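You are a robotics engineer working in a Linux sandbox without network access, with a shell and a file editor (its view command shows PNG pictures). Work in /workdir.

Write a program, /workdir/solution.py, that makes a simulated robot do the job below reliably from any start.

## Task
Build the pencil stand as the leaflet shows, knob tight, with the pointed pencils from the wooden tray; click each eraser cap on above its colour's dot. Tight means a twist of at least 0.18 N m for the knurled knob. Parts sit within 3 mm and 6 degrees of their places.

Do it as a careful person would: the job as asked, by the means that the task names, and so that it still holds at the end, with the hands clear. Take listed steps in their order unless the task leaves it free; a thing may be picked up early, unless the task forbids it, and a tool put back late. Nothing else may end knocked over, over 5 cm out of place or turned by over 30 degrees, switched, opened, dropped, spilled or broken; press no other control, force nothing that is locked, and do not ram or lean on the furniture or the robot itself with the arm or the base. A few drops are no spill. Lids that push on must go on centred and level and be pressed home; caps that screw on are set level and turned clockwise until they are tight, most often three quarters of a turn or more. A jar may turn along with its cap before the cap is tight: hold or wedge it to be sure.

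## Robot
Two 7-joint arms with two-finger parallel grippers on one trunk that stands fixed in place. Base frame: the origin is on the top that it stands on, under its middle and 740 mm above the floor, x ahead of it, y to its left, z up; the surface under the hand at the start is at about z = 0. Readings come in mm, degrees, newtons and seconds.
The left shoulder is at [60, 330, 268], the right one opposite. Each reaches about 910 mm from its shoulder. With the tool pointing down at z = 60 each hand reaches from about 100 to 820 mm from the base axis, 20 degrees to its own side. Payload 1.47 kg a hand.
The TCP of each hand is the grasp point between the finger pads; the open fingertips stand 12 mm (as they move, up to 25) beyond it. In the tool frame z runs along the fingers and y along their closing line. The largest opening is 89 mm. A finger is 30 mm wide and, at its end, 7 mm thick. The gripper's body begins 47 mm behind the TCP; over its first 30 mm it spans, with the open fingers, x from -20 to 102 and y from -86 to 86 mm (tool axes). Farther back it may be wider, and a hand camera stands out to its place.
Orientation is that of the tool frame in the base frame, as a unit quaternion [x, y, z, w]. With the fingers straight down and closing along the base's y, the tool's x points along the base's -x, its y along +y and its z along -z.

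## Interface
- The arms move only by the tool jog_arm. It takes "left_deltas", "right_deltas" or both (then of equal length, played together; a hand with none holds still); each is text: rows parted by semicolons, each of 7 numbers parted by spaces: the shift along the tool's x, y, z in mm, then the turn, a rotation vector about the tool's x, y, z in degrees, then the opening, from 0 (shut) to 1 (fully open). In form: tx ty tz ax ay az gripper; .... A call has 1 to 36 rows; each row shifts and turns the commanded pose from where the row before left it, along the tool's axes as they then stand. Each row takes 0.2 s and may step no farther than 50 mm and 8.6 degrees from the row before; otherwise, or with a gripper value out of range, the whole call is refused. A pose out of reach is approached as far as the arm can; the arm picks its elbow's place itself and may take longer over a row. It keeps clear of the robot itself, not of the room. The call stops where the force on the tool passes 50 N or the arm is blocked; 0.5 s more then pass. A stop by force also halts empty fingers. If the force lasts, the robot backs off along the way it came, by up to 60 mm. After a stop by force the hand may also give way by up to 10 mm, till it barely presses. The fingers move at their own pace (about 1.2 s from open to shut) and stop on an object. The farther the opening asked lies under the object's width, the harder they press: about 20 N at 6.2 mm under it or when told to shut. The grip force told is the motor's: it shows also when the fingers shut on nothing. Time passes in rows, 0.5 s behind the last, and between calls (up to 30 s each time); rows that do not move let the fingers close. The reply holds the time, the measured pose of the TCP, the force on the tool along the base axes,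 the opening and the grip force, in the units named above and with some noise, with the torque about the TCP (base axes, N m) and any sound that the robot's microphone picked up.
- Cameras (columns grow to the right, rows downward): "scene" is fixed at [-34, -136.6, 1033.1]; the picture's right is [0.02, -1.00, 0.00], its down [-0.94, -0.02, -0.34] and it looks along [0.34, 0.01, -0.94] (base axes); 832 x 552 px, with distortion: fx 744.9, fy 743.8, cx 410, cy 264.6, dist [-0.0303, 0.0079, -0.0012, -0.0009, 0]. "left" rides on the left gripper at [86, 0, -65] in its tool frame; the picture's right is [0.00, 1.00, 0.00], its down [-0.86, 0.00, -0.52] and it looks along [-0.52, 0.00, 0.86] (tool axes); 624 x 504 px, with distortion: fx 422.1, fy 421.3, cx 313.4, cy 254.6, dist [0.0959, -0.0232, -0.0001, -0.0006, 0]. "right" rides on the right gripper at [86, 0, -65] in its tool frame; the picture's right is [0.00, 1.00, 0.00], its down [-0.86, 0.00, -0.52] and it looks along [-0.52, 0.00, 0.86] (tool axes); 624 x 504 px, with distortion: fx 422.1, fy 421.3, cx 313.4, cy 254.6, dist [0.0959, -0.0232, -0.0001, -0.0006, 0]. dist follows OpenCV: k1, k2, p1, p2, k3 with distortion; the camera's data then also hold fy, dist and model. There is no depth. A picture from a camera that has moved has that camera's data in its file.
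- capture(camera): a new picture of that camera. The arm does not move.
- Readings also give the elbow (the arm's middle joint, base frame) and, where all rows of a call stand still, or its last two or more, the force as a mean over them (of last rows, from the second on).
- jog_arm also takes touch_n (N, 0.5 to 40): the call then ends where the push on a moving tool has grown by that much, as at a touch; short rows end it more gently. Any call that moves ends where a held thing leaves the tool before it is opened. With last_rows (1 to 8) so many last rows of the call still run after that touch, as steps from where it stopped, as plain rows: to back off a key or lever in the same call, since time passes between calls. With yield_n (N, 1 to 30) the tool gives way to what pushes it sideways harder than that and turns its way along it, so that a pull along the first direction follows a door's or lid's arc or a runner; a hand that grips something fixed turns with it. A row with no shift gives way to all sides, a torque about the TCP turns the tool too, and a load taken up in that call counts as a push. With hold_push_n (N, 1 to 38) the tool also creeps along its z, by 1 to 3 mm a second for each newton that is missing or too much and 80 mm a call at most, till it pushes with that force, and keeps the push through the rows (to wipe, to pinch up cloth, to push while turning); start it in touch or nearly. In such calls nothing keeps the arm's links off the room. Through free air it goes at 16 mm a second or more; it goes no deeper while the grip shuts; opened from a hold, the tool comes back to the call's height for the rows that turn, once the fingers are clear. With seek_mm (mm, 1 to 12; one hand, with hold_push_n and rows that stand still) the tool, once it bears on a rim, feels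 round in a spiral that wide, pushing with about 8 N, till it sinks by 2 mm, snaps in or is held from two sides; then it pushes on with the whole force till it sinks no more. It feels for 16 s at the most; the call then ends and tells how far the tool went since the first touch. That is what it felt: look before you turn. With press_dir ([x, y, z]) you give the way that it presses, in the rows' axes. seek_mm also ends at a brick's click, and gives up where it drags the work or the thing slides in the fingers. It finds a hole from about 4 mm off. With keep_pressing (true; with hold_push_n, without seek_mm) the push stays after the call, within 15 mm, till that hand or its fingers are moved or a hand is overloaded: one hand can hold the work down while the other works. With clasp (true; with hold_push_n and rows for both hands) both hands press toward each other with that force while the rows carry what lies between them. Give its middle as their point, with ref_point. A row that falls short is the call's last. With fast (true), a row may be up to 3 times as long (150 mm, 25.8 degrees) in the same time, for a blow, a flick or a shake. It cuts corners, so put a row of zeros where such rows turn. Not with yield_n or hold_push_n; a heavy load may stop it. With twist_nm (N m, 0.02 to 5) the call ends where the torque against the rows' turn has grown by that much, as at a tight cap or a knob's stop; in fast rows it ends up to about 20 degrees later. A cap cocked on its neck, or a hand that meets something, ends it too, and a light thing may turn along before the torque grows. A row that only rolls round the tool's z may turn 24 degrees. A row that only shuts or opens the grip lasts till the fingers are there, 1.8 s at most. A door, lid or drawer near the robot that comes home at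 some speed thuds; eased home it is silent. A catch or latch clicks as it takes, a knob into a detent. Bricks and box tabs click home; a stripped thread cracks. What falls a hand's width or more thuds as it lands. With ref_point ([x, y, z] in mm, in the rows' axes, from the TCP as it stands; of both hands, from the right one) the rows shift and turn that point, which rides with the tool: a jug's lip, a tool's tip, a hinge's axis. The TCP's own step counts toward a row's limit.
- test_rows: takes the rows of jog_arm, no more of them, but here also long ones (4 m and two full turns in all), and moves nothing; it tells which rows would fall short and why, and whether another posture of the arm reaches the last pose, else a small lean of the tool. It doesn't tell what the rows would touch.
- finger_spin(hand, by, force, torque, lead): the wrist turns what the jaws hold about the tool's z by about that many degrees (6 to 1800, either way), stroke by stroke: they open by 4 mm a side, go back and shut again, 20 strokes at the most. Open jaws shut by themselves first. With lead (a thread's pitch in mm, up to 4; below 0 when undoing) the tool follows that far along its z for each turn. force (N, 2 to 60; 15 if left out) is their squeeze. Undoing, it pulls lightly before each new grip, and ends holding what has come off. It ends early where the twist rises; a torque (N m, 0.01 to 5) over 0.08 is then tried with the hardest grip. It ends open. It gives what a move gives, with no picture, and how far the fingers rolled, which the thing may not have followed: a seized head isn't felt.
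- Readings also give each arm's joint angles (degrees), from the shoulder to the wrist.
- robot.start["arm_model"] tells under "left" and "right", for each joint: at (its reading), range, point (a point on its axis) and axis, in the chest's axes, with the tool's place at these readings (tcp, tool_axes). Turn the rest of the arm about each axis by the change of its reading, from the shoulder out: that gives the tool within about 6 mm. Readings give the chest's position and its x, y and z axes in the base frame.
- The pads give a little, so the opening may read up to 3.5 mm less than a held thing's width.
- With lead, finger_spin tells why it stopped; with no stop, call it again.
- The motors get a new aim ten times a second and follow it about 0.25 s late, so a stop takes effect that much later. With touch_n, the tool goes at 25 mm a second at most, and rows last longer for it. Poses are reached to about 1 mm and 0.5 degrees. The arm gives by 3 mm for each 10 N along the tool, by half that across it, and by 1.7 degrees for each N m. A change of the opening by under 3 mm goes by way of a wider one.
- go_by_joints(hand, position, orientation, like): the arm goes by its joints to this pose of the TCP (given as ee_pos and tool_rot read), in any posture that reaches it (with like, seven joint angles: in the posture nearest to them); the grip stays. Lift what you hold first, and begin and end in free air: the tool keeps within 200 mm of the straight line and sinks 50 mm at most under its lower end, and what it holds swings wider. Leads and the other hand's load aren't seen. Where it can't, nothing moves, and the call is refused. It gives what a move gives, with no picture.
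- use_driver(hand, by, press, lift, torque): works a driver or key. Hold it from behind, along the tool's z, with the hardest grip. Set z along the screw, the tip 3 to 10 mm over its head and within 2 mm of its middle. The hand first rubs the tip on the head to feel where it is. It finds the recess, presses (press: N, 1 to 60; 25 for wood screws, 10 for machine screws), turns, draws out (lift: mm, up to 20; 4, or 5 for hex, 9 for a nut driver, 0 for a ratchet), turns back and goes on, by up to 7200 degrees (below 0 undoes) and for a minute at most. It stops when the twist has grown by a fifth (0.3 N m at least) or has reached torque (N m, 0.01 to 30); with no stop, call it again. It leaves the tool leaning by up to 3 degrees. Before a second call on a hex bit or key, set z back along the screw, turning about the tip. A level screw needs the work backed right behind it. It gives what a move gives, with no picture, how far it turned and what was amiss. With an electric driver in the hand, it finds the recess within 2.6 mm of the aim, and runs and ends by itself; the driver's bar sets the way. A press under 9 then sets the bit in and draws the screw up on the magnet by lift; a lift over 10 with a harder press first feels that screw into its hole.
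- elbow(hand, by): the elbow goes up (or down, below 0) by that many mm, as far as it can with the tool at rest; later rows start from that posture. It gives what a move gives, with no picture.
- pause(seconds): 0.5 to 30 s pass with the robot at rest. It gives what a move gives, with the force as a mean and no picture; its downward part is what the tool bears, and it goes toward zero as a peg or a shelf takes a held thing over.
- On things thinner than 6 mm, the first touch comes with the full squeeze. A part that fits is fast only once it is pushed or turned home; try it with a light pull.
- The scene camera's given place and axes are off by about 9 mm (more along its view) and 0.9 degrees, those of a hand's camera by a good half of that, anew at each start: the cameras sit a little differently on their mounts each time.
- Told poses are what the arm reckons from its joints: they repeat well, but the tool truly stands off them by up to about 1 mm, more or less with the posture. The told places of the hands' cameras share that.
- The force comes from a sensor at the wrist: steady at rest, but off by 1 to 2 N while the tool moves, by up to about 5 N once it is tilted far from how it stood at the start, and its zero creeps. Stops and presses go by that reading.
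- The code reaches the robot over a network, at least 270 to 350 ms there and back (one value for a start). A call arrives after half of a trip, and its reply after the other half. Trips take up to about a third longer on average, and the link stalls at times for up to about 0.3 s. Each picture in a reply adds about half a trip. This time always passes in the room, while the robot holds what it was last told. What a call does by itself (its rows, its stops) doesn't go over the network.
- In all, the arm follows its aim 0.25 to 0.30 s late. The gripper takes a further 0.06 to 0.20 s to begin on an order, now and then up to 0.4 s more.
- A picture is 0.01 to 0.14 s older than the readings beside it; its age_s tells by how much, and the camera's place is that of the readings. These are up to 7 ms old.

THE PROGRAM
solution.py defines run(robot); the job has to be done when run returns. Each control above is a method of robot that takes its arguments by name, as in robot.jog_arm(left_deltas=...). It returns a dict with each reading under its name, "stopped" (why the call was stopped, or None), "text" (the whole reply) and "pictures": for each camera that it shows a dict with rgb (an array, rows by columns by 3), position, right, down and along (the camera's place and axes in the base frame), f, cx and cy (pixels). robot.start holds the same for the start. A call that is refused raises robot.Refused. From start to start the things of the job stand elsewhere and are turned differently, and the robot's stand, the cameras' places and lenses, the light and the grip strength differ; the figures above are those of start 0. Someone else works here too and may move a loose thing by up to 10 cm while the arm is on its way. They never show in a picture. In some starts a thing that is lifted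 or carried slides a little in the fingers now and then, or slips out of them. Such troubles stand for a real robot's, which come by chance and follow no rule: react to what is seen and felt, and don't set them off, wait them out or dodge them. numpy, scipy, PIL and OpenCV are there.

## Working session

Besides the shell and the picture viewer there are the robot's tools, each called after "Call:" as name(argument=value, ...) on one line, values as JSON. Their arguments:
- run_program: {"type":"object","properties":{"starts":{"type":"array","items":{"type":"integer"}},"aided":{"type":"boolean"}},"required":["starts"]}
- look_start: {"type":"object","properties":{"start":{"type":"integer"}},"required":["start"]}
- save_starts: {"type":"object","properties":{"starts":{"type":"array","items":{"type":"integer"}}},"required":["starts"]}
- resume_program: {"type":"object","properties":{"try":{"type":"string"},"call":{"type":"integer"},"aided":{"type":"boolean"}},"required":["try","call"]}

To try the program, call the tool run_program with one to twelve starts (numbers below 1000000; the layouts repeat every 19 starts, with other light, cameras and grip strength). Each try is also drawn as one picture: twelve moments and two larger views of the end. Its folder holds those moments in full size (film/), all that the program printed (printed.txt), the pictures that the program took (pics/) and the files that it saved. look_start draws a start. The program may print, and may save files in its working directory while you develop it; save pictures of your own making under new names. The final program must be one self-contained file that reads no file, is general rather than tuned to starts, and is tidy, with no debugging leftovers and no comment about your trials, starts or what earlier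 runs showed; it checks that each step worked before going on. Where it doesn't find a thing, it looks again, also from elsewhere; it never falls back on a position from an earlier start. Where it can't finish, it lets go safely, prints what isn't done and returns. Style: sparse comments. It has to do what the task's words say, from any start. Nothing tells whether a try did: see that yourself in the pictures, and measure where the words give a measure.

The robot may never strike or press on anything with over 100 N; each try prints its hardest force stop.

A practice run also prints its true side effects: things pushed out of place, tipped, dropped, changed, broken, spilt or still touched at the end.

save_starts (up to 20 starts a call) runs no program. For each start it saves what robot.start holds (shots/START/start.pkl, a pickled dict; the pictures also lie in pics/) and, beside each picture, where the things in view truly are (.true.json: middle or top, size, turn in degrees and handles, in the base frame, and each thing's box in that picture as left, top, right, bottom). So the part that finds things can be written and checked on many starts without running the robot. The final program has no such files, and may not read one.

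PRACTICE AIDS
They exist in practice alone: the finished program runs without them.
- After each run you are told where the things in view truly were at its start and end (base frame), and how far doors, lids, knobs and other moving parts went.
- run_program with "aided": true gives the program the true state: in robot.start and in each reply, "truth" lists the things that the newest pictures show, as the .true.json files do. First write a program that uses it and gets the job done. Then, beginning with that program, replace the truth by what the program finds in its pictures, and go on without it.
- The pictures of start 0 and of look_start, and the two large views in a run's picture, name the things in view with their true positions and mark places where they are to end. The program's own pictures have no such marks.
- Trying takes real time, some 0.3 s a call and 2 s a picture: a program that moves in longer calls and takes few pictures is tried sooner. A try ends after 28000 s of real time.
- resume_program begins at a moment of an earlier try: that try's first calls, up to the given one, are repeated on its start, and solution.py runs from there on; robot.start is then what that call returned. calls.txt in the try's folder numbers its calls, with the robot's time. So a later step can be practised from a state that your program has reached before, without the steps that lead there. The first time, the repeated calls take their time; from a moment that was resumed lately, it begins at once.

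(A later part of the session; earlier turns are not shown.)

```bash
cd /workdir; cat src/a_head.py src/b_arm.py src/c_hand.py
```

```text
"""Builds the pencil stand. Lengths are in mm and angles in degrees, in the base frame."""
from contextlib import suppress
from functools import lru_cache

import cv2
import numpy as np
from scipy.optimize import least_squares
from scipy.sparse.csgraph import dijkstra
from scipy.spatial.transform import Rotation

UP = np.array([0.0, 0.0, 1.0])
FULL_GAP = 88.8
CAMERA_PLACE, CAMERA_PITCH = np.array([86.0, 0.0, -65.0]), 31.2
CAMERA_AXES = Rotation.from_euler("zy", [90, -CAMERA_PITCH], degrees=True).as_matrix()


class Trouble(Exception):
    """A step can't go on as planned."""


class Blocked(Trouble):
    """The arm doesn't get to a pose."""


class Dropped(Trouble):
    """The held part has left the fingers."""


def vec(*values):
    return np.array(values, float)


def unit(v):
    return v / (np.linalg.norm(v, axis=-1, keepdims=True) + 1e-12)


def wrap(angle, period=360.0):
    return (angle + period / 2) % period - period / 2


def towards(angle):
    a = np.radians(angle)
    return np.stack([np.cos(a), np.sin(a), 0 * a], -1)


def bearing(v):
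    return np.degrees(np.arctan2(v[..., 1], v[..., 0]))


def grid(*ranges):
    return np.array(np.meshgrid(*ranges), float).reshape(len(ranges), -1)


def at_height(p, z):
    return vec(p[0], p[1], z)


def turned(rotvec):
    return Rotation.from_rotvec(rotvec, degrees=True).as_matrix()


def rotvec_of(matrix):
    return Rotation.from_matrix(matrix).as_rotvec(degrees=True)


def tool_axes(heading, lean=0.0):
    """The camera stands towards the heading; the fingers lean that way from straight down."""
    heading, lean = np.broadcast_arrays(np.asarray(heading, float), np.radians(lean))
    ahead, sin, cos = towards(heading), np.sin(lean)[..., None], np.cos(lean)[..., None]
    x, z = ahead * cos + UP * sin, ahead * sin - UP * cos
    return np.stack([x, np.cross(z, x), z], -1)


class Pose:
    """A place with its axes as columns, or an array of such."""

    def __init__(self, p, axes=np.eye(3)):
        self.p, self.axes = np.array(p, float), axes

    @classmethod
    def upright(cls, p, yaw=0.0):
        return cls(p, turned(np.multiply.outer(yaw, UP)))

    @property
    def yaw(self):
        return bearing(self.axes[..., 0])

    @property
    def tilt(self):
        return np.degrees(np.arccos(np.clip(self.axes[..., 2, 2], -1, 1)))

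    def __call__(self, points):
        return self.p + points @ self.axes.T

    def __mul__(self, inner):
        return Pose(self.p + (self.axes @ inner.p[..., None])[..., 0], self.axes @ inner.axes)

    def __getitem__(self, k):
        return Pose(np.broadcast_to(self.p, self.axes.shape[:-1])[k], self.axes[k])

    def inverse(self):
        back = np.swapaxes(self.axes, -1, -2)
        return Pose(-(back @ self.p[..., None])[..., 0], back)

    def raised(self, by):
        return Pose(self.p + by * UP, self.axes)

    def nudged(self, delta):
        return Pose(self.p + delta[:3], turned(delta[3:]) @ self.axes)


# ---------------------------------------------------------------- kinematics

class Chain:
    """Forward and inverse kinematics of one arm, on batches of postures."""

    def __init__(self, start, side):
        model = start["arm_model"][side]
        chest, axes = np.array(start["chest position"]), np.array(start["chest axes"])
        self.zero = np.array(model["at"], float)
        self.low, self.high = np.array(model["range"], float).T
        self.points = chest + np.array(model["point"]) @ axes
        self.axes = unit(np.array(model["axis"]) @ axes)
        self.tcp = chest + np.array(model["tcp"]) @ axes
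        self.tool = Rotation.from_matrix((np.array(model["tool_axes"]) @ axes).T).as_matrix()
        self.shoulder = self.points[0]
        self.sense = np.sign(self.axes[0, 2])
        self.skew = np.cross(np.eye(3), self.axes[:, None])

    def forward(self, q):
        """Joint points, joint axes, the TCP and the tool's axes."""
        delta = np.radians(np.atleast_2d(q) - self.zero)[..., None, None]
        rot, shift = np.tile(np.eye(3), (len(delta), 1, 1)), np.zeros((len(delta), 3))
        points, axes = [], []
        for i, k in enumerate(self.skew):
            points.append(rot @ self.points[i] + shift)
            axes.append(rot @ self.axes[i])
            rot = rot @ (np.eye(3) + np.sin(delta[:, i]) * k + (1 - np.cos(delta[:, i])) * (k @ k))
            shift = points[-1] - rot @ self.points[i]
        return np.stack(points, 1), np.stack(axes, 1), rot @ self.tcp + shift, rot @ self.tool

    def seed(self, p, axes):
        wrist = p - 247 * axes[..., 2] - self.shoulder
        azimuth = bearing(wrist)
        heading = bearing(axes[..., 1]) + 90
        q = np.tile(vec(0, -10, 0, 115, 0, 70, 0), (len(p), 1))
        q[:, 0] = self.sense * azimuth
        q[:, 6] = self.sense * wrap(azimuth - heading)
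        return q

    def pose(self, q):
        return Pose(*self.forward(q)[2:])

    def solve(self, poses, seed=None):
        """Elbow-up postures for the poses, and which of them reach."""
        p, axes = poses.p.reshape(-1, 3), poses.axes.reshape(-1, 3, 3)
        count = max(len(p), len(axes))
        p, axes = np.broadcast_to(p, (count, 3)), np.broadcast_to(axes, (count, 3, 3))
        q = self.seed(p, axes) if seed is None else np.array(np.broadcast_to(seed, (count, 7)))
        free = [0, 1, 3, 4, 5, 6]
        for _ in range(30):
            points, joint_axes, tcp, tool = self.forward(q)
            error = np.hstack([(p - tcp) / 300, np.radians(rotvec_of(axes @ tool.transpose(0, 2, 1)))])
            jac = np.concatenate([np.cross(joint_axes, tcp[:, None] - points) / 300, joint_axes], 2)[:, free]
            step = np.linalg.solve(jac @ jac.transpose(0, 2, 1) + 2e-3 * np.eye(6), jac @ error[..., None])[..., 0]
            step = np.degrees(step)
            q[:, free] += step / np.maximum(1, np.abs(step).max(1, keepdims=True) / 20)
            if seed is None:
                q[:, 6] = wrap(q[:, 6])
            if np.abs(step).max() < 0.02:
                break
        return q, np.abs(error).max(1) < 0.004

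    def ease(self, q):
        """How far a posture is from joint limits and singular ones; below 0 it won't do."""
        limits = np.minimum(q - self.low, self.high - q) - vec(8, 8, 8, 3, 8, 8, 6)
        return np.minimum.reduce([limits.min(1), q[:, 3] - 36, q[:, 5] - 10])

    def column(self):
        return np.array([[(*self.shoulder[:2], z, 62) for z in (30, 90, 150, 210)]])

    def bodies(self, q, gap, load=None):
        """Spheres round the links and round the hand with its load, as x, y, z, radius."""
        points, _, tcp, tool = self.forward(q)
        shoulder, elbow, wrist = points[:, 1], points[:, 3], points[:, 5]
        top = tcp - 247 * tool[..., 2]
        links = [shoulder + (elbow - shoulder) * t for t in (0.0, 0.35, 0.7, 1.0)]
        links += [elbow + (wrist - elbow) * t for t in (0.2, 0.4, 0.6, 0.8, 1.0)]
        links += [top, top + 45 * tool[..., 2]]
        radii = vec(70, 68, 66, 66, 62, 70, 76, 76, 72, 52, 48)
        links = np.dstack([np.stack(links, 1), np.tile(radii, (len(tcp), 1))])
        local = hand_spheres(gap) if load is None else np.vstack([hand_spheres(gap), load])
        return links, carried(local, tcp, tool)


def carried(spheres, places, axes):
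    return np.dstack([places[:, None] + spheres[:, :3] @ axes.transpose(0, 2, 1), np.tile(spheres[:, 3], (len(places), 1))])


def fingertip(gap):
    """How far the fingertips stand beyond the TCP."""
    return np.interp(gap, [0, 18, 31, 44, 67, 89], [24.3, 24.8, 24.3, 23, 19, 12])


def hand_spheres(gap):
    end, half = fingertip(gap), gap / 2
    spheres = [(0, 0, -160, 46), (86, 0, -68, 24), (66, 0, -90, 13), (48, 0, -104, 13)]
    for side in (-1, 1):
        spheres += [(3, side * 17, -122, 40), (4, side * 22, -90, 34)]
        spheres += [(x, side * y, -60, 14) for x in (-7, 17) for y in (12, 38)]
        spheres += [(0, side * (half + 24), end - 70, 20), (0, side * (half + 12), end - 46, 13)]
        spheres += [(x, side * (half + y), end - 1, 1) for x in (-14, 14) for y in (1, 6)]
        spheres += [(x, side * (half + 3.5), end - 3.5, 3.5) for x in (-11.5, -4, 4, 11.5)]
        spheres += [(x, side * (half + 5), end - 11, 5) for x in (-10, 0, 10)]
        spheres += [(x, side * (half + 7), end - z, 7) for x in (-8, 8) for z in (20, 32)]
    return np.array(spheres, float)


class Room:
    """What the arms keep clear of: the table, upright cylinders and boxes."""

    def __init__(self):
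        self.cylinders = {}
        self.boxes = {}

    def put(self, name, p, radius, top):
        self.cylinders[name] = vec(p[0], p[1], radius, top)

    def put_box(self, name, pose, half):
        self.boxes[name] = pose, half

    def drop(self, name):
        self.cylinders.pop(name, None)
        self.boxes.pop(name, None)

    def distance(self, spheres, skip=(), floor=None):
        """With floor, the fingers may come right down to the things that are no higher than that."""
        centres, radii = spheres[..., :3], spheres[..., 3]
        gaps = centres[..., 2] if floor is None else np.where(radii > 8, centres[..., 2] - floor, 1e3)
        lowest = -1 if floor is None else floor + 0.5
        for name, (x, y, radius, top) in self.cylinders.items():
            if name not in skip and top > lowest:
                side, above = np.hypot(centres[..., 0] - x, centres[..., 1] - y) - radius, centres[..., 2] - top
                gaps = np.minimum(gaps, outside(np.stack([side, above], -1)))
        for name, (pose, half) in self.boxes.items():
            if name not in skip and pose.p[2] + np.abs(pose.axes[2]) @ half > lowest:
                gaps = np.minimum(gaps, outside(np.abs((centres - pose.p) @ pose.axes) - half))
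        return (gaps - radii).min(-1)


def outside(excess):
    """The signed distance from a body whose faces are exceeded by that much."""
    return np.linalg.norm(np.maximum(excess, 0), axis=-1) + np.minimum(excess.max(-1), 0)


def sphere_gap(a, b):
    return np.min([(np.linalg.norm(a[..., :3] - ball[..., None, :3], axis=-1) - a[..., 3]).min(-1) - ball[..., 3]
                   for ball in np.moveaxis(b, -2, 0)], 0)


# ---------------------------------------------------------------- moving

class Hand:
    """One arm with its gripper and camera. aim is the commanded pose, now the measured one."""

    def __init__(self, robot, side, room):
        self.robot, self.side, self.room = robot, side, room
        self.chain = Chain(robot.start, side)
        self.other = self.parking = self.base = None
        self.holding = self.held = self.grip_gap = self.lay = None
        self.parked = self.snapped = False
        self.opening = FULL_GAP
        self.mount, self.setbacks, self.trail, self.random = np.zeros(7), [], [], np.random.default_rng(0)
        self.read(robot.start)
        self.aim = self.now

    def read(self, reply):
        self.now = Pose(reply[self.side + "_ee_pos"], Rotation.from_quat(reply[self.side + "_tool_rot"]).as_matrix())
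        self.q = np.array(reply[self.side + "_joint angles"], float)
        self.gap = reply[self.side + "_finger_gap"]
        self.stopped = reply.get("stopped") or ""
        self.snapped |= "snap" in reply.get("text", "")
        if self.holding and (self.gap < self.grip_gap - min(4, self.grip_gap / 2) or "left the tool" in self.stopped):
            self.aim = self.now
            raise Dropped(f"the {self.holding.name} slipped out")
        return reply

    def load(self):
        if self.holding is None:
            return None
        spheres = self.holding.spheres()
        return np.c_[self.held(spheres[:, :3]), spheres[:, 3]]

    def clearance(self, q, other_q, skip=(), gap=None, load=None, floor=None):
        """The least distance to the room, and to the robot beyond a margin."""
        links, tool = self.chain.bodies(q, self.gap if gap is None else gap, load)
        other = np.concatenate([*self.other.chain.bodies(other_q, FULL_GAP), self.other.chain.column()], 1)
        other = other[:, other[0, :, 3] > 15]
        return np.minimum.reduce([
            self.room.distance(tool, [*skip, self.side], floor),
            self.room.distance(links[:, 2:], [self.side]) - 10,
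            sphere_gap(tool, links[:, :5]) - 4,
            sphere_gap(np.concatenate([tool, links[:, 7:]], 1), self.chain.column()) - 4,
            sphere_gap(np.concatenate([tool, links], 1), other) - 58])

    def postures(self, poses, **options):
        """Postures for the poses, with their ease and their clearance; the other arm gives way if it is empty."""
        q, reached = self.chain.solve(poses)
        ease, clear = np.where(reached, self.chain.ease(q), -99), np.full(len(q), -99.0)
        if (ease > -5).any():
            clear[ease > -5] = self.clearance(q[ease > -5], self.other.q if self.other.holding else self.other.parking, **options)
        return q, ease, clear

    def dislike(self, poses):
        """A cost for each pose that is near to those at which the hand has failed."""
        cost = np.zeros(poses.axes.shape[:-2])
        for setback in self.setbacks:
            alike = (poses.axes * setback.axes).sum((-1, -2)) > 2.75
            cost += (np.linalg.norm(poses.p - setback.p, axis=-1) < 75) * (12 + 60 * alike)
        return cost

    def detours(self, ends):
        """Postures above the two ends, those passed lately, and others scattered between them."""
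        poses = self.chain.pose(np.repeat(ends, 60, 0))
        rises = self.random.uniform(15, 280, (120, 1))
        shifts = rises * (UP + self.random.normal(0, 0.4, (120, 3)) * (np.arange(120) % 3 > 0)[:, None])
        above, reached = self.chain.solve(Pose(poses.p + shifts, poses.axes), np.repeat(ends, 60, 0))
        known = np.vstack([above[reached], self.parking, *self.trail[-16:]])
        mixed = np.vstack([ends, known])[self.random.integers(len(known) + 2, size=(2, 240))]
        share, scatter = self.random.random((2, 240, 1))
        between = mixed[0] * share + mixed[1] * (1 - share) + scatter * self.random.normal(0, (25, 25, 0, 25, 20, 30, 40), (240, 7))
        q = np.vstack([known, between])
        return q[self.chain.ease(q) > -5]

    def route(self, goal, berth):
        """Postures to pass on a way to the goal that keeps that far from things, except near its ends."""
        def margins(q):
            away = np.linalg.norm(self.chain.pose(q).p[:, None] - places, axis=2) + np.abs(q[:, None] - ends).max(2)
            return self.clearance(q, self.other.q, load=load) - np.minimum((away / 4 + spare).min(1) - 3, berth)

        @lru_cache(None)
        def passable(a, b):
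            way = np.linspace(nodes[a], nodes[b], 3 + int(np.abs(nodes[b] - nodes[a]).max() / 2))
            return margins(way[1::5]).min() >= 0 and margins(way).min() >= 0

        nodes = ends = np.array([self.q, goal])
        load = self.load()
        places, spare = self.chain.pose(ends).p, self.clearance(ends, self.other.q, load=load)
        if passable(0, 1):
            return [goal]
        nodes = self.detours(ends)
        nodes = np.vstack([ends, nodes[margins(nodes) > 0]])
        lengths = np.linalg.norm((nodes[:, None] - nodes) * vec(1.5, 1.5, 1, 1, 0.7, 0.7, 0.4), axis=2) + 20
        doubt = np.zeros(len(nodes))
        for failures in range(250):
            # As ways fail, short hops are preferred more and more.
            costs = lengths ** (1 + min(failures / 40, 1.5)) * (1 + doubt)
            before, way = dijkstra(costs, indices=1, return_predecessors=True)[1], [0]
            while way[-1] > 1 or len(way) == 1:
                way.append(before[way[-1]])
            if way[-1] < 0:
                break
            blocked = next(([a, b] for a, b in zip(way, way[1:]) if not passable(a, b)), None)
            if not blocked:
                for middle in way[1:-1]:
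                    k = way.index(middle)
                    if passable(way[k - 1], way[k + 1]):
                        way.remove(middle)
                return list(nodes[way[1:]])
            lengths[blocked, blocked[::-1]] = np.inf
            doubt[blocked] += 0.1
        return None

    def go(self, pose, q=None):
        """Moves by the joints on a clear way; if it is stopped, it tries a wider one."""
        if q is None:
            (q,), (ease,), _ = self.postures(pose)
            if ease < -4:
                raise Blocked(f"the {self.side} arm can't reach {np.round(pose.p)}")
        self.parked = False
        for berths in ((18, 10, 4, -4), (55, 35)):
            stops = next(filter(None, (self.route(q, berth) for berth in berths)), None)
            if stops and all(self.swing(stop, pose if stop is stops[-1] else None) for stop in stops):
                return
        self.setbacks.append(pose)
        raise Blocked(f"the {self.side} arm finds no way to {np.round(pose.p)}")

    def swing(self, q, pose=None):
        """A long move strays from the even way, so it goes in stages, the shorter the nearer it comes to things."""
        clear = self.clearance(np.linspace(self.q, q, 20), self.other.q, load=self.load()).min()
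        longest = np.minimum((60, 80, 80, 80, 80, 80, 360), 55 + 1.5 * max(clear, 0))
        count = int((np.abs(q - self.q) / longest).max()) + 1
        *stages, last = np.linspace(self.q, q, count + 1)[1:]
        return all(self.reach(like) for like in stages) and self.reach(last, pose)

    def reach(self, like, pose=None):
        pose = pose or self.chain.pose(like)[0]
        try:
            self.read(self.robot.go_by_joints(hand=self.side, position=pose.p.tolist(), like=like.tolist(),
                                              orientation=Rotation.from_matrix(pose.axes).as_quat().tolist()))
            arrived = not self.stopped and np.linalg.norm(self.now.p - pose.p) < 8
        except self.robot.Refused:
            way = self.chain.pose(np.linspace(self.q, like, 2 + int(np.abs(like - self.q).max() / 15)))
            arrived = all(self.slide(stop) for stop in [*way[1:-1], pose])
        self.aim = pose if arrived else self.now
        self.trail.append(self.q)
        return arrived

    def jog(self, rows, **options):
        text = "; ".join(" ".join(f"{v:.4f}" for v in [*row, self.opening / FULL_GAP]) for row in rows)
        return self.read(self.robot.jog_arm(**{self.side + "_deltas": text}, **options))

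    def slide(self, pose, step=25.0, **options):
        """Moves straight; tells whether it got there without a stop."""
        shift, turn = pose.p - self.aim.p, rotvec_of(self.aim.axes.T @ pose.axes)
        count = int(np.ceil(max(np.linalg.norm(shift) / step, np.linalg.norm(turn) / 8, 1)))
        for first in range(0, count, 36):
            rows = []
            for _ in range(min(36, count - first)):
                rows.append([*(self.aim.axes.T @ shift / count), *(turn / count)])
                self.aim = Pose(self.aim.p + shift / count, self.aim.axes @ turned(turn / count))
            if self.jog(rows, **options)["stopped"] or np.linalg.norm(self.now.p - self.aim.p) > 8:
                self.aim = self.now
                return False
        return True

    def circle(self, radius):
        """Swings out by the radius and spirals back in."""
        spiral = np.r_[0, radius / 2, np.linspace(radius, 0.5, 34), 0][:, None] * towards(np.arange(37) * 40)
        shifts = np.diff(spiral, axis=0) @ self.aim.axes
        if self.jog(np.c_[shifts, 0 * shifts])["stopped"]:
            self.aim = self.now

    def press(self, force, seconds=1.2):
        """Pushes straight down with that force."""
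        self.jog([np.zeros(6)] * round(seconds * 5), hold_push_n=force, press_dir=(-self.aim.axes[2]).tolist())
        self.aim = self.now

    def part(self):
        return self.now * self.held

    def set_fingers(self, opening):
        if abs(opening - self.opening) > 0.5:
            self.opening = float(np.clip(opening, 0, FULL_GAP))
            self.jog([np.zeros(6)] * 2)

    def look(self):
        self.read(self.robot.pause(seconds=0.5))
        return View(self.robot.capture(camera=self.side)["pictures"][self.side], self)


def viewpoints(target, distance, heading, pitch):
    """Tool poses from which the camera looks at the target, pitched that far from straight down."""
    axes = tool_axes(heading, CAMERA_PITCH - np.asarray(pitch, float))
    return Pose(target - (axes @ CAMERA_AXES[:, 2]) * np.asarray(distance, float)[..., None] - axes @ CAMERA_PLACE, axes)
```

```bash
cd /workdir; cat src/d_view.py src/e_parts.py
```

```text
# ---------------------------------------------------------------- seeing

# The ranges of hue, saturation and brightness, the last relative to the table's.
TONES = {"red": (-9, 10, 0.62, 2, 0.3, 9), "orange": (11, 36, 0.74, 2, 0.35, 9), "green": (100, 165, 0.42, 2, 0.12, 9),
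         "blue": (196, 240, 0.36, 2, 0.2, 9), "purple": (255, 305, 0.3, 2, 0.15, 9), "pink": (-42, 3, 0.24, 0.76, 0.45, 9),
         "brass": (22, 58, 0.55, 2, 0.06, 9), "yellow": (33, 54, 0.68, 2, 0.45, 9), "black": (0, 360, -1, 0.52, -1, 0.5),
         "beech": (25, 38, 0.35, 0.72, 0.55, 9), "walnut": (11, 28, 0.22, 0.82, 0.12, 1.1),
         "white": (20, 44, 0.075, 0.25, 0.45, 9)}
MOUNT_SPREAD = vec(6, 6, 8, 1, 1, 1, 0.6)
COLOURS = ("red", "orange", "green", "blue", "purple", "pink")


class View:
    """A picture with its camera model; the hand's mount correction applies."""

    def __init__(self, picture, hand):
        self.hand, self.rgb, self.gap = hand, picture["rgb"], hand.gap
        self.told_axes = np.array([picture["right"], picture["down"], picture["along"]], float).T
        self.tool = Pose(hand.now.p, self.told_axes @ CAMERA_AXES.T)
        self.told_place = self.tool(CAMERA_PLACE)
        self.matrix = np.array([[picture["f"], 0, picture["cx"]],
                                [0, picture.get("fy", picture["f"]), picture["cy"]], [0, 0, 1]])
        self.dist = np.array(picture.get("dist", np.zeros(5)), float)
        self.size = np.array(self.rgb.shape[1::-1])

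    def camera(self):
        mount = self.hand.mount
        return self.told_place + self.told_axes @ mount[:3] + UP * mount[6], self.told_axes @ turned(mount[3:6])

    def project(self, points):
        place, axes = self.camera()
        local = (points - place) @ axes
        x, y = np.moveaxis(np.clip(local[..., :2] / np.maximum(local[..., 2:], 1), -1.5, 1.5), -1, 0)
        k1, k2, p1, p2, k3 = self.dist
        r = x * x + y * y
        scale = 1 + r * (k1 + r * (k2 + r * k3))
        flat = [x * scale + 2 * p1 * x * y + p2 * (r + 2 * x * x), y * scale + p1 * (r + 2 * y * y) + 2 * p2 * x * y]
        return np.stack(flat, -1) * self.matrix.diagonal()[:2] + self.matrix[:2, 2]

    def on_level(self, pixels, z):
        place, axes = self.camera()
        flat = cv2.undistortPoints(np.array(pixels, float).reshape(-1, 1, 2), self.matrix, self.dist)[:, 0]
        rays = np.c_[flat, np.ones(len(flat))] @ axes.T
        return place + rays * ((z - place[2]) / np.minimum(rays[:, 2:], -1e-3))

    def scale(self, point):
        """Pixels for each mm at the point."""
        place, axes = self.camera()
        return self.matrix[0, 0] / max((point - place) @ axes[:, 2], 1)

    def shows(self, points, border=4):
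        """Which points are in the picture and not behind a finger."""
        pixels = self.project(points)
        shown = ((pixels > border) & (pixels < self.size - 1 - border)).all(-1)
        eye, ends = self.tool.inverse()(self.camera()[0]), self.tool.inverse()(points)
        end, half = fingertip(self.gap), self.gap / 2
        for side in (-1, 1):
            shown &= ~crosses_box(eye, ends, vec(0, side * (half + 3.5), end - 20), vec(16.5, 5, 21.5))
            shown &= ~crosses_box(eye, ends, vec(0, side * (half + 9), end - 45), vec(17, 8, 35))
        return shown

    @lru_cache(6)
    def smooth(self):
        return cv2.GaussianBlur(self.rgb.astype(np.float32), (0, 0), 0.9)

    @lru_cache(6)
    def hsv(self):
        """Hue, saturation and brightness, with the table as neutral grey of brightness 1."""
        pixels = cv2.blur(self.smooth(), (5, 5))[::3, ::3].reshape(-1, 3)
        pixels = pixels[(pixels.min(1) > 45) & (pixels.max(1) < 215)]
        casts = np.log(pixels[:, [0, 2]] / pixels[:, 1:2])
        counts, edges, _ = np.histogram2d(*casts.T, bins=44, range=[[-0.22, 0.22]] * 2)
        peak = edges[list(np.unravel_index(cv2.GaussianBlur(counts, (0, 0), 1.2).argmax(), counts.shape))]
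        grey = pixels[np.linalg.norm(casts - peak - 0.005, axis=1) < 0.035]
        table = np.median(grey, 0) if len(grey) > 300 else vec(110, 106, 100)
        return cv2.split(cv2.cvtColor((self.smooth() / table).astype(np.float32), cv2.COLOR_RGB2HSV))

    @lru_cache(40)
    def mask(self, tone):
        """Where the tone shows, with the glare on brass and lacquer and the shade on white."""
        hue, saturation, value = self.hsv()
        first, last, pale, vivid, dark, bright = TONES[tone]
        mask = ((hue - first) % 360 <= last - first) & (saturation > pale) & (saturation < vivid) & (value > dark) & (value < bright)
        if tone == "brass":
            mask |= (np.abs(hue - 55) < 20) & (saturation > 0.1) & (self.smooth()[..., 0] > 235)
        if tone == "white":
            mask |= (np.abs(hue - 42) < 16) & (np.abs(saturation - 0.19) < 0.07) & (value > 0.15) & (value < 0.5)
        if tone == "yellow":
            mask |= (np.abs(hue - 44.5) < 9.5) & (saturation > 0.5) & (value > 1.3)
        return mask

    def level(self, z, step):
        """A grid of places at height z, and the pixel that shows each."""
        corners = self.on_level(vec(0, 0, 1, 0, 1, 1, 0, 1).reshape(4, 2) * self.size, z)[:, :2]
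        eye = self.camera()[0][:2]
        low, high = np.maximum(corners.min(0), eye - 480), np.minimum(corners.max(0), eye + 480)
        ranges = [np.arange(a, max(a, b) + step, step, dtype=np.float32) for a, b in zip(low, high)]
        places = np.stack(np.meshgrid(*ranges, np.float32(z)), -1)[:, :, 0]
        pixels = [np.where(self.shows(rows)[..., None], self.project(rows), -9) for rows in np.array_split(places, 32)]
        return places, np.concatenate(pixels, dtype=np.float32)

    def from_above(self, tone, pixels):
        return cv2.remap(self.mask(tone).astype(np.float32), pixels, None, cv2.INTER_LINEAR)

    def blobs(self, mask, z, least, most):
        """Where the patches of the mask lie at height z whose area in square mm is in the range."""
        _, _, stats, centres = cv2.connectedComponentsWithStats(mask.astype(np.uint8))
        large = np.flatnonzero(stats[1:, 4] >= 12) + 1
        if not len(large):
            return []
        return [p for p, area in zip(self.on_level(centres[large], z), stats[large, 4])
                if least < area / self.scale(p) ** 2 < most]

    @lru_cache(6)
    def grain(self):
        """The direction of the edge at each pixel, as a complex number of twice its angle; near 0 where none is."""
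        slope = cv2.Sobel(self.smooth(), -1, 1, 0) / 8 + 1j * cv2.Sobel(self.smooth(), -1, 0, 1) / 8
        return ((slope ** 2).sum(2) / ((np.abs(slope) ** 2).sum(2) + 25)).astype(np.complex64)

    def at(self, layer, pixels):
        columns, rows = np.moveaxis(np.clip(np.round(pixels).astype(int), 0, self.size - 1), -1, 0)
        return layer[rows, columns]

    def edges(self, pixels, normals, reach):
        """How far along each normal the best edge lies, and how strong it is."""
        steps = np.arange(-reach - 1, reach + 1.01, 0.25)
        grid = (pixels[:, None] + normals[:, None] * steps[:, None]).astype(np.float32)
        profile = cv2.remap(self.smooth(), grid[..., 0], grid[..., 1], cv2.INTER_LINEAR, borderMode=cv2.BORDER_REPLICATE)
        slope = np.linalg.norm(profile[:, 8:] - profile[:, :-8], axis=2)
        steps = steps[4:-4]
        peaks = np.zeros(slope.shape, bool)
        peaks[:, 1:-1] = (slope[:, 1:-1] >= slope[:, :-2]) & (slope[:, 1:-1] > slope[:, 2:])
        best = (np.minimum(slope, 45) * peaks * np.exp(-0.5 * (steps / reach) ** 2)).argmax(1)
        strength = (slope * peaks)[np.arange(len(best)), best]
        weights = np.maximum(slope - 0.75 * strength[:, None], 0) * (np.abs(steps - steps[best, None]) < 1.3)
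        return (weights @ steps) / (weights.sum(1) + 1e-9), strength


def crosses_box(eye, ends, middle, half):
    way = ends - eye
    way = np.where(np.abs(way) < 1e-9, 1e-9, way)
    a, b = (middle - half - eye) / way, (middle + half - eye) / way
    enter, leave = np.minimum(a, b).max(-1), np.maximum(a, b).min(-1)
    return (enter < leave) & (enter < 1) & (leave > 0)


def ring(radius, z, centre=(0, 0), count=32, first=0.0):
    return vec(centre[0], centre[1], z) + radius * towards(first + np.arange(count) * 360 / count)


def lathe(*profile):
    return np.vstack([ring(radius, z) for radius, z in profile])


def block(x, y, bottom, top):
    return np.array([(i * x, j * y, z) for z in (bottom, top) for i, j in ((1, 1), (-1, 1), (-1, -1), (1, -1))], float)


def inside(polygon, pixels, margin=0.0):
    edges = np.roll(polygon, -1, 0) - polygon
    normals = unit(np.c_[edges[:, 1], -edges[:, 0]])
    return (((pixels[:, None] - polygon) * normals).sum(2) < margin).all(1)


class Shape:
    """Convex solids, seen by their outline, and closed lines on faces that look upward."""

    def __init__(self, solids=(), lines=()):
        pieces = [*solids, *lines]
        self.vertices = np.vstack(pieces)
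        groups = np.split(np.arange(len(self.vertices)), np.cumsum([len(piece) for piece in pieces])[:-1])
        self.solids, self.lines = groups[:len(solids)], groups[len(solids):]

    def hulls(self, pixels):
        return [group[cv2.convexHull(pixels[group].astype(np.float32), returnPoints=False)[:, 0]] for group in self.solids]

    def marks(self, view, pose):
        """Points on the visible edges, as two vertices and a share, with their normals in the picture."""
        pixels = view.project(pose(self.vertices))
        hulls = self.hulls(pixels)
        eye = pose.inverse()(view.camera()[0])
        lines = [line for line in self.lines if eye[2] > self.vertices[line[0], 2] + 10]
        found = []
        for loop in hulls + lines:
            after = np.roll(loop, -1)
            edges = pixels[after] - pixels[loop]
            ends = np.cumsum(np.linalg.norm(edges, axis=1))
            spots = (np.arange(0, 1, 1 / np.clip(ends[-1] // 3, 12, 110)) + 0.003) % 1 * ends[-1]
            k = np.searchsorted(ends, spots)
            share = 1 - (ends[k] - spots) / (np.linalg.norm(edges[k], axis=1) + 1e-9)
            mark = np.c_[loop[k], after[k], share, unit(np.c_[edges[k, 1], -edges[k, 0]])]
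            if any(loop is hull for hull in hulls):
                spots = pixels[loop[k]] + edges[k] * share[:, None]
                covered = [inside(pixels[hull], spots, 0.3) for hull in hulls if hull is not loop]
                mark = mark[~np.any(covered, 0)] if covered else mark
            found.append(mark)
        marks = np.vstack(found) if found else np.zeros((0, 5))
        return marks[view.shows(pose(self.points(marks)))]

    def cover(self, view, pose, inset):
        """The pixels within the outline, kept that far from it; a negative inset gives those just outside."""
        pixels = view.project(pose(self.vertices))
        corner, pad = np.floor(pixels.min(0)) - 20, int(round(abs(inset) * view.scale(pose.p)))
        canvas = np.zeros((np.clip(np.ptp(pixels, axis=0), 0, 1500) + 42).astype(int)[::-1], np.uint8)
        for hull in self.hulls(pixels):
            cv2.fillConvexPoly(canvas, np.round(pixels[hull] - corner).astype(np.int32), 1)
        kernel = cv2.getStructuringElement(cv2.MORPH_ELLIPSE, (2 * pad + 1,) * 2)
        if inset < 0:
            near = cv2.dilate(canvas, kernel)
            canvas = cv2.dilate(near, kernel) - near
        else:
            canvas = cv2.erode(canvas, kernel)
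        spots = np.argwhere(canvas)[:, ::-1] + corner
        return spots[((spots >= 0) & (spots < view.size)).all(1)]

    def points(self, marks):
        first, second = self.vertices[marks[:, 0].astype(int)], self.vertices[marks[:, 1].astype(int)]
        return first + (second - first) * marks[:, 2:3]


def fit(views, shape, pose, spread, reaches=(4, 2.5, 2), frame=np.eye(3), mount=False):
    """Moves the pose till the shape's edges lie on those of the pictures.

    The spread tells how far it may be off along and about the frame's axes, 0 for not at all. With mount, the
    camera's seat is fitted too. Gives the pose and the least share of edges that any picture confirms.
    """
    free = np.flatnonzero(spread)
    spread = np.r_[np.array(spread, float)[free], MOUNT_SPREAD if mount else ()]
    x = np.r_[np.zeros(len(free)), views[0].hand.mount if mount else ()]

    def placed(x):
        if mount:
            views[0].hand.mount = x[len(free):].copy()
        return pose.nudged((np.bincount(free, x[:len(free)], 6).reshape(2, 3) @ frame.T).ravel())

    def misses(x):
        now = placed(x)
        return [((view.project(now(points)) - pixels) * normals).sum(1) for view, points, pixels, normals, _ in seen]

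    def residuals(x):
        miss = np.concatenate(misses(x))
        return np.r_[np.sign(miss) * np.sqrt(np.log1p((miss / (0.22 * reach)) ** 2)), x / spread]

    for reach in reaches:
        now, seen = placed(x), []
        for view in views:
            marks = shape.marks(view, now)
            if len(marks) >= 8:
                points, normals = shape.points(marks), marks[:, 3:]
                pixels = view.project(now(points))
                offsets, strength = view.edges(pixels, normals, reach)
                good = strength > 7
                seen.append((view, points[good], (pixels + normals * offsets[:, None])[good], normals[good], len(marks)))
        if not seen:
            return pose, 0.0
        x = least_squares(residuals, x, max_nfev=25, xtol=1e-4, ftol=1e-5).x
    return placed(x), min((np.abs(miss) < 1.0).sum() / entry[-1] for miss, entry in zip(misses(x), seen))


def search(views, shape, poses, radius):
    """Tries the poses at every level shift within the radius; gives the score and the place of each, best first."""
    step = 2.0 / max(view.scale(poses[0].p) for view in views)
    shifts = grid(*[np.arange(-radius, radius + step, step)] * 2).T
    found = []
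    for pose in poses:
        scores = []
        for view in views:
            marks = shape.marks(view, pose)
            if len(marks) >= 8:
                points = pose(shape.points(marks))
                pixels = view.project(points)
                slopes = np.stack([view.project(points + way) - pixels for way in np.eye(3)[:2]])
                grain = view.at(view.grain(), pixels + np.tensordot(shifts, slopes, 1))
                scores.append((grain @ (marks[:, 3] - 1j * marks[:, 4]) ** 2).real / len(marks))
        if scores:
            score = np.mean(scores, 0)
            found.append((score.max(), Pose(pose.p + np.r_[shifts[score.argmax()], 0], pose.axes)))
    return sorted(found, key=lambda entry: -entry[0])


# ---------------------------------------------------------------- the kit

BASE_TOP, STUD_TOP, DOT_CIRCLE, HOLE_CIRCLE = 14.1, 124.0, 65.7, 44.2
SIXTHS = np.arange(6) * 60.0
DOTS = Shape(lines=[ring(7.65, BASE_TOP, DOT_CIRCLE * towards(a)) for a in SIXTHS])


def hexagon(across, z):
    return ring(across / np.sqrt(3), z, count=6, first=30)


def disc(plate, top, hole):
    holes = [ring(hole, plate, HOLE_CIRCLE * towards(a)) for a in SIXTHS]
    return Shape([lathe((56.2, 0), (56.2, plate)), lathe((17, plate), (17, top))], [*holes, hexagon(21.1, top)])


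def tube(top):
    return Shape([lathe((15.3, 0), (15.3, top))], [ring(12.8, top)])


class Kind:
    """A kind of part, whose frame stands under its middle.

    It looks the same after a turn by period (0 if round), is gripped where it is width wide, between the heights
    of band, and can lie tilted and rolled as falls lists.
    """

    def __init__(self, name, shape, tone, period, width, band, falls=(), leans=(0, -20, 20)):
        self.name, self.shape, self.tone = name, shape, tone
        self.period, self.width, self.band, self.falls, self.leans = period, width, band, falls, leans
        self.radius, self.height = np.hypot(*shape.vertices[:, :2].T).max(), shape.vertices[:, 2].max()

    def middle(self, pose):
        return pose(UP * self.height / 2)

    def spheres(self):
        if self.radius > 50:
            return np.c_[ring(45, 7, count=16), np.full(16, 11)]
        count = int(np.ceil(self.height / 2 / self.radius))
        return np.array([(0, 0, (k + 0.5) * self.height / count, 1.25 * self.radius) for k in range(count)])

    def rest(self, axes):
        """The pose in which it touches the table with its middle over the origin."""
        return Pose(at_height(-axes[:, 2] * self.height / 2, -(self.shape.vertices @ axes[2]).min()), axes)

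    def rests(self, fallen):
        step = 15 if self.radius < 17 else 5
        if not fallen:
            return [Pose.upright(np.zeros(3), yaw) for yaw in range(0, self.period or 1, step)]
        return [self.rest(turned(UP * way) @ turned(vec(0, tilt, 0)) @ turned(UP * roll))
                for tilt, roll in self.falls for way in range(0, 360, step)]


KNOB_SHAPE = Shape([lathe((15.6, 0), (15.6, 15.8)), lathe((3, 16), (3, 25))], [ring(2.6, 25), ring(14.8, 16)])
SIGN_SHAPE = Shape([lathe((9, 0), (9, 12.5)), block(18.8, 2.2, 13.3, 38.8)], [block(18.8, 2.2, 38.8, 38.8)[:4]])
CAP_SHAPE = Shape([np.vstack([lathe((6, 0), (6.3, 13.7)), ring(1, 0) * vec(6.4, 1.2, 0) + 26 * UP])])
SOCKET = Kind("socket disc", disc(13.7, 28, 8), "walnut", 60, 34, (16, 28), leans=(-35,))
SPACER = Kind("brass spacer", tube(26), "brass", 0, 30.6, (15, 26), [(90, 0)], (0, -25))
GUIDE = Kind("guide disc", disc(11.8, 26, 4.75), "beech", 60, 34, (14, 26))
COLLAR = Kind("top collar", tube(20), "black", 0, 30.6, (4, 20), [(90, 0)])
KNOB = Kind("knob", KNOB_SHAPE, "brass", 0, 31.5, (3, 16), [(90, 0), (144.5, 0)])
SIGN = Kind("sign", SIGN_SHAPE, "white", 180, 4.4, (17, 39), [(104.5, 90)])
CAPS = [Kind(f"{colour} cap", CAP_SHAPE, colour, 180, 12.5, (2.5, 14), [(90, 0), (90, 55), (90, 90), (90, 125), (109, 90)])
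        for colour in COLOURS]
PENCIL = Kind("pencil", Shape([lathe((0.3, 0), (3.85, 23), (3.85, 168), (3.4, 190))]), "yellow", 0, 7.4, (174, 190))
ERASER = Shape([lathe((3.1, -6), (3.1, 0))], [ring(3, 0)])
PARTS = [SOCKET, SPACER, GUIDE, COLLAR, KNOB, SIGN, *CAPS]
TRAY_TOP, TRAY_HALF, BOARD_HALF = 35.0, vec(75, 139.5, 17.5), vec(112, 18, 5)
TRAY = Shape([block(*TRAY_HALF[:2], 0, 35)], [block(*TRAY_HALF[:2] - 5, 35, 35)[:4]])
BOARD = Shape([block(*BOARD_HALF[:2], 0, 10)])


@lru_cache(None)
def patches(view):
    """For each kind, where its colour fills a patch of about its size."""
    (places, pixels), found = view.level(13.0, 2.0), {}
    for kind in PARTS:
        fill, radius = view.from_above(kind.tone, pixels), 10 if kind is SIGN else kind.radius
        sides = [int(side / 4) * 2 + 1 for side in (1.5 * radius, 2 * radius + 18, 2 * radius + 38)]
        inner, near, far = [cv2.boxFilter(fill, -1, (side, side), normalize=False) for side in sides]
        contrast = cv2.GaussianBlur(inner / sides[0] ** 2 - (far - near) / (sides[2] ** 2 - sides[1] ** 2), (0, 0), radius / 6)
        peaks = (contrast > 0.25) & (contrast == cv2.dilate(contrast, np.ones((sides[1],) * 2)))
        found[kind] = places[peaks].astype(float)
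    return found


def colouring(views, kind, pose):
    """How well the kind's colour fills its outline and ends there, from 0 to 1."""
    rates = []
    for view in views:
        inner, outer = [view.at(view.mask(kind.tone), kind.shape.cover(view, pose, inset)) for inset in (1.5, -3)]
        if len(inner) and len(outer):
            rates.append(min(inner.mean() / 0.5, 1) * (1 - 0.7 * outer.mean()))
    return np.mean(rates) if rates else 0.0


def match(views, kind, p, radius, levels, fallen):
    """The score and the pose of the part near p, standing or fallen on one of the levels."""
    poses = [Pose(at_height(p, z)) * rest for z in levels for rest in kind.rests(fallen)]
    for score, pose in search(views, kind.shape, poses, radius)[:1] if poses and views else ():
        faint = kind in (SIGN, COLLAR)
        return score * colouring(views, kind, pose) * (0.9 if fallen else 1) * (1.2 if faint else 1), pose
    return 0.0, None


def best_views(views, kind, p, most=3):
    outline = p + np.vstack([ring(min(kind.radius, 40), 0, count=6), vec(0, 0, kind.height - p[2])])
    return sorted((view for view in views if view.shows(outline).all()), key=lambda view: -view.scale(p))[:most]


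def find_board(views):
    for view in views:
        places, pixels = view.level(10.0, 2.0)
        wood = cv2.morphologyEx(np.uint8(view.from_above("beech", pixels) > 0.5), cv2.MORPH_CLOSE, np.ones((3, 3)))
        _, labels = cv2.connectedComponents(wood)
        for label in np.flatnonzero(np.bincount(labels.ravel())[1:] > 900) + 1:
            centre, sides, angle = cv2.minAreaRect(places[labels == label][:, :2].copy())
            if 140 < max(sides) < 245 and 28 < min(sides) < 52:
                pose = Pose.upright(at_height(centre, 0), angle + 90 * (sides[0] < sides[1]))
                near = [view for view in views if view.shows(pose.p)]
                for score, pose in search(near, BOARD, [pose], 240 - max(sides))[:1] if near else ():
                    if score > 0.45:
                        return fit(near, BOARD, pose, (3, 3, 0, 0, 0, 2))[0]
    return None


def find_pencils(view, z=TRAY_TOP):
    """The pencils that lie level at about height z, each as its pose and whether it is pointed."""
    places, pixels = view.level(z, 1.0)
    yellow = view.from_above("yellow", pixels)
    hue, saturation, _ = view.hsv()
    reddish = saturation * (np.abs(wrap(hue - 10)) < 21) * (saturation > 0.15)
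    lines = cv2.HoughLinesP(np.uint8(yellow > 0.5), 1, np.pi / 360, 70, minLineLength=100, maxLineGap=5)
    points, found, tried = places[yellow > 0.5].astype(float), [], []
    for a, b in [] if lines is None else places[lines[:, 0, 1::2], lines[:, 0, ::2]].astype(float):
        middle, way = (a + b) / 2, unit(b - a)
        if any(np.linalg.norm(np.cross(middle - p, along)) < 6 and np.linalg.norm(middle - p) < 90 for p, along in tried):
            continue
        for _ in range(3):
            near = points[(np.abs((points - middle) @ np.cross(UP, way)) < 6.5) & (np.abs((points - middle) @ way) < 70)]
            middle, way = near.mean(0), np.linalg.eigh(np.cov(near.T))[1][:, 2]
        tried.append((middle, way))
        steps = np.arange(-150, 150.1, 0.5)
        strip = middle + steps[:, None, None] * way + vec(-2, -1, 0, 1, 2)[:, None] * np.cross(UP, way)
        body = cv2.blur(view.at(view.mask("yellow"), view.project(strip)).mean(1), (1, 7)).ravel() > 0.3
        outside = steps[~body]
        ends = outside[outside < 0].max(initial=-999), outside[outside > 0].min(initial=999)
        if not 135 < ends[1] - ends[0] < 178 or not view.shows(middle + np.add(ends, (-21, 21))[:, None] * way).all():
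            continue
        red = view.at(reddish, view.project(strip[:, 1:4])).mean(1)
        wood = [np.interp(end + sign * np.arange(3, 11), steps, red).mean()
                - np.interp(end + sign * np.arange(16, 21), steps, red).mean() for end, sign in zip(ends, (-1, 1))]
        pointed = ends[1] - ends[0] < 156 and max(wood) > 0.1
        up = 1 if wood[0] > wood[1] else -1
        tip = middle + (np.mean(ends) - up * 95.5) * way
        found.append((Pose(tip, np.stack([UP, np.cross(up * way, UP), up * way], 1)), pointed))
    return found


def find_base(view):
    """The base's pose, its x axis through the blue dot, and each colour's bearing from that."""
    dots = [(p, colour) for colour in COLOURS for p in view.blobs(view.mask(colour), BASE_TOP, 90, 330)]
    best = None
    for a, _ in dots:
        for b, _ in dots:
            if abs(np.linalg.norm(b - a) - DOT_CIRCLE) > 6:
                continue
            middle = a + turned(UP * 60) @ (b - a)
            yaw = bearing(a - middle)
            places = middle + DOT_CIRCLE * towards(yaw + SIXTHS)
            hits = {colour: k for p, colour in dots for k in range(6) if np.linalg.norm(places[k] - p) < 8}
            if len(set(hits.values())) == len(hits) >= 5 and (best is None or len(hits) > len(best[2])):
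                best = middle, yaw, hits
    if best is None:
        return None
    middle, yaw, hits = best
    for colour in set(COLOURS) - set(hits):
        hits[colour] = (set(range(6)) - set(hits.values())).pop()
    pose = Pose.upright(at_height(middle, 0), yaw + 60 * hits["blue"])
    pose, support = fit([view], DOTS, pose, (10, 10, 10, 0, 0, 5))
    return (pose, {colour: 60.0 * (k - hits["blue"]) % 360 for colour, k in hits.items()}) if support > 0.45 else None


LEAFLET_WIDTH, LEAFLET_HEIGHT, LEAFLET_SLOPE = 421.0, 298.0, 62.0


def find_leaflet(views, base):
    """The pose of the lower edge of the leaflet, which stands behind the base."""
    rise = vec(np.cos(np.radians(LEAFLET_SLOPE)), 0, np.sin(np.radians(LEAFLET_SLOPE)))
    across, half = vec(0, 1, 0), LEAFLET_WIDTH / 2
    rim = [(y * across, rise) for y in np.linspace(10 - half, half - 10, 20)]
    rim += [(s * half * across + t * rise, -s * across) for s in (-1, 1) for t in np.linspace(15, 280, 10)]
    local = np.array([[p + 7 * inward, p - 7 * inward] for p, inward in rim])
    places, yaws = base.p + grid(np.arange(130, 330, 7), np.arange(-170, 110, 9), 0).T, np.arange(-18, 19, 2.0)
    scores = np.zeros((len(yaws), len(places)))
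    for view in views:
        for score, yaw in zip(scores, yaws) if np.linalg.norm(view.tool.p[:2] - places.mean(0)[:2]) < 450 else ():
            pixels = view.project(places[:, None, None] + local @ turned(UP * yaw).T)
            shown = ((pixels >= 0) & (pixels < view.size)).all((-1, -2))
            light = np.log(view.at(view.smooth()[..., 2], pixels) + 10)
            score += (np.clip(light[..., 0] - light[..., 1], -0.3, 0.3) * shown * (light[..., 0] > 4.3)).sum(1)
    if scores.max() <= 5:
        return None
    turn, place = np.unravel_index(scores.argmax(), scores.shape)
    face = Shape([np.array([s * half * across + t * rise for s in (-1, 1) for t in (0, LEAFLET_HEIGHT)])])
    return fit(views, face, Pose.upright(at_height(places[place], 0), yaws[turn]), (6, 6, 0, 0, 0, 2), reaches=(10, 6, 3))[0]
```

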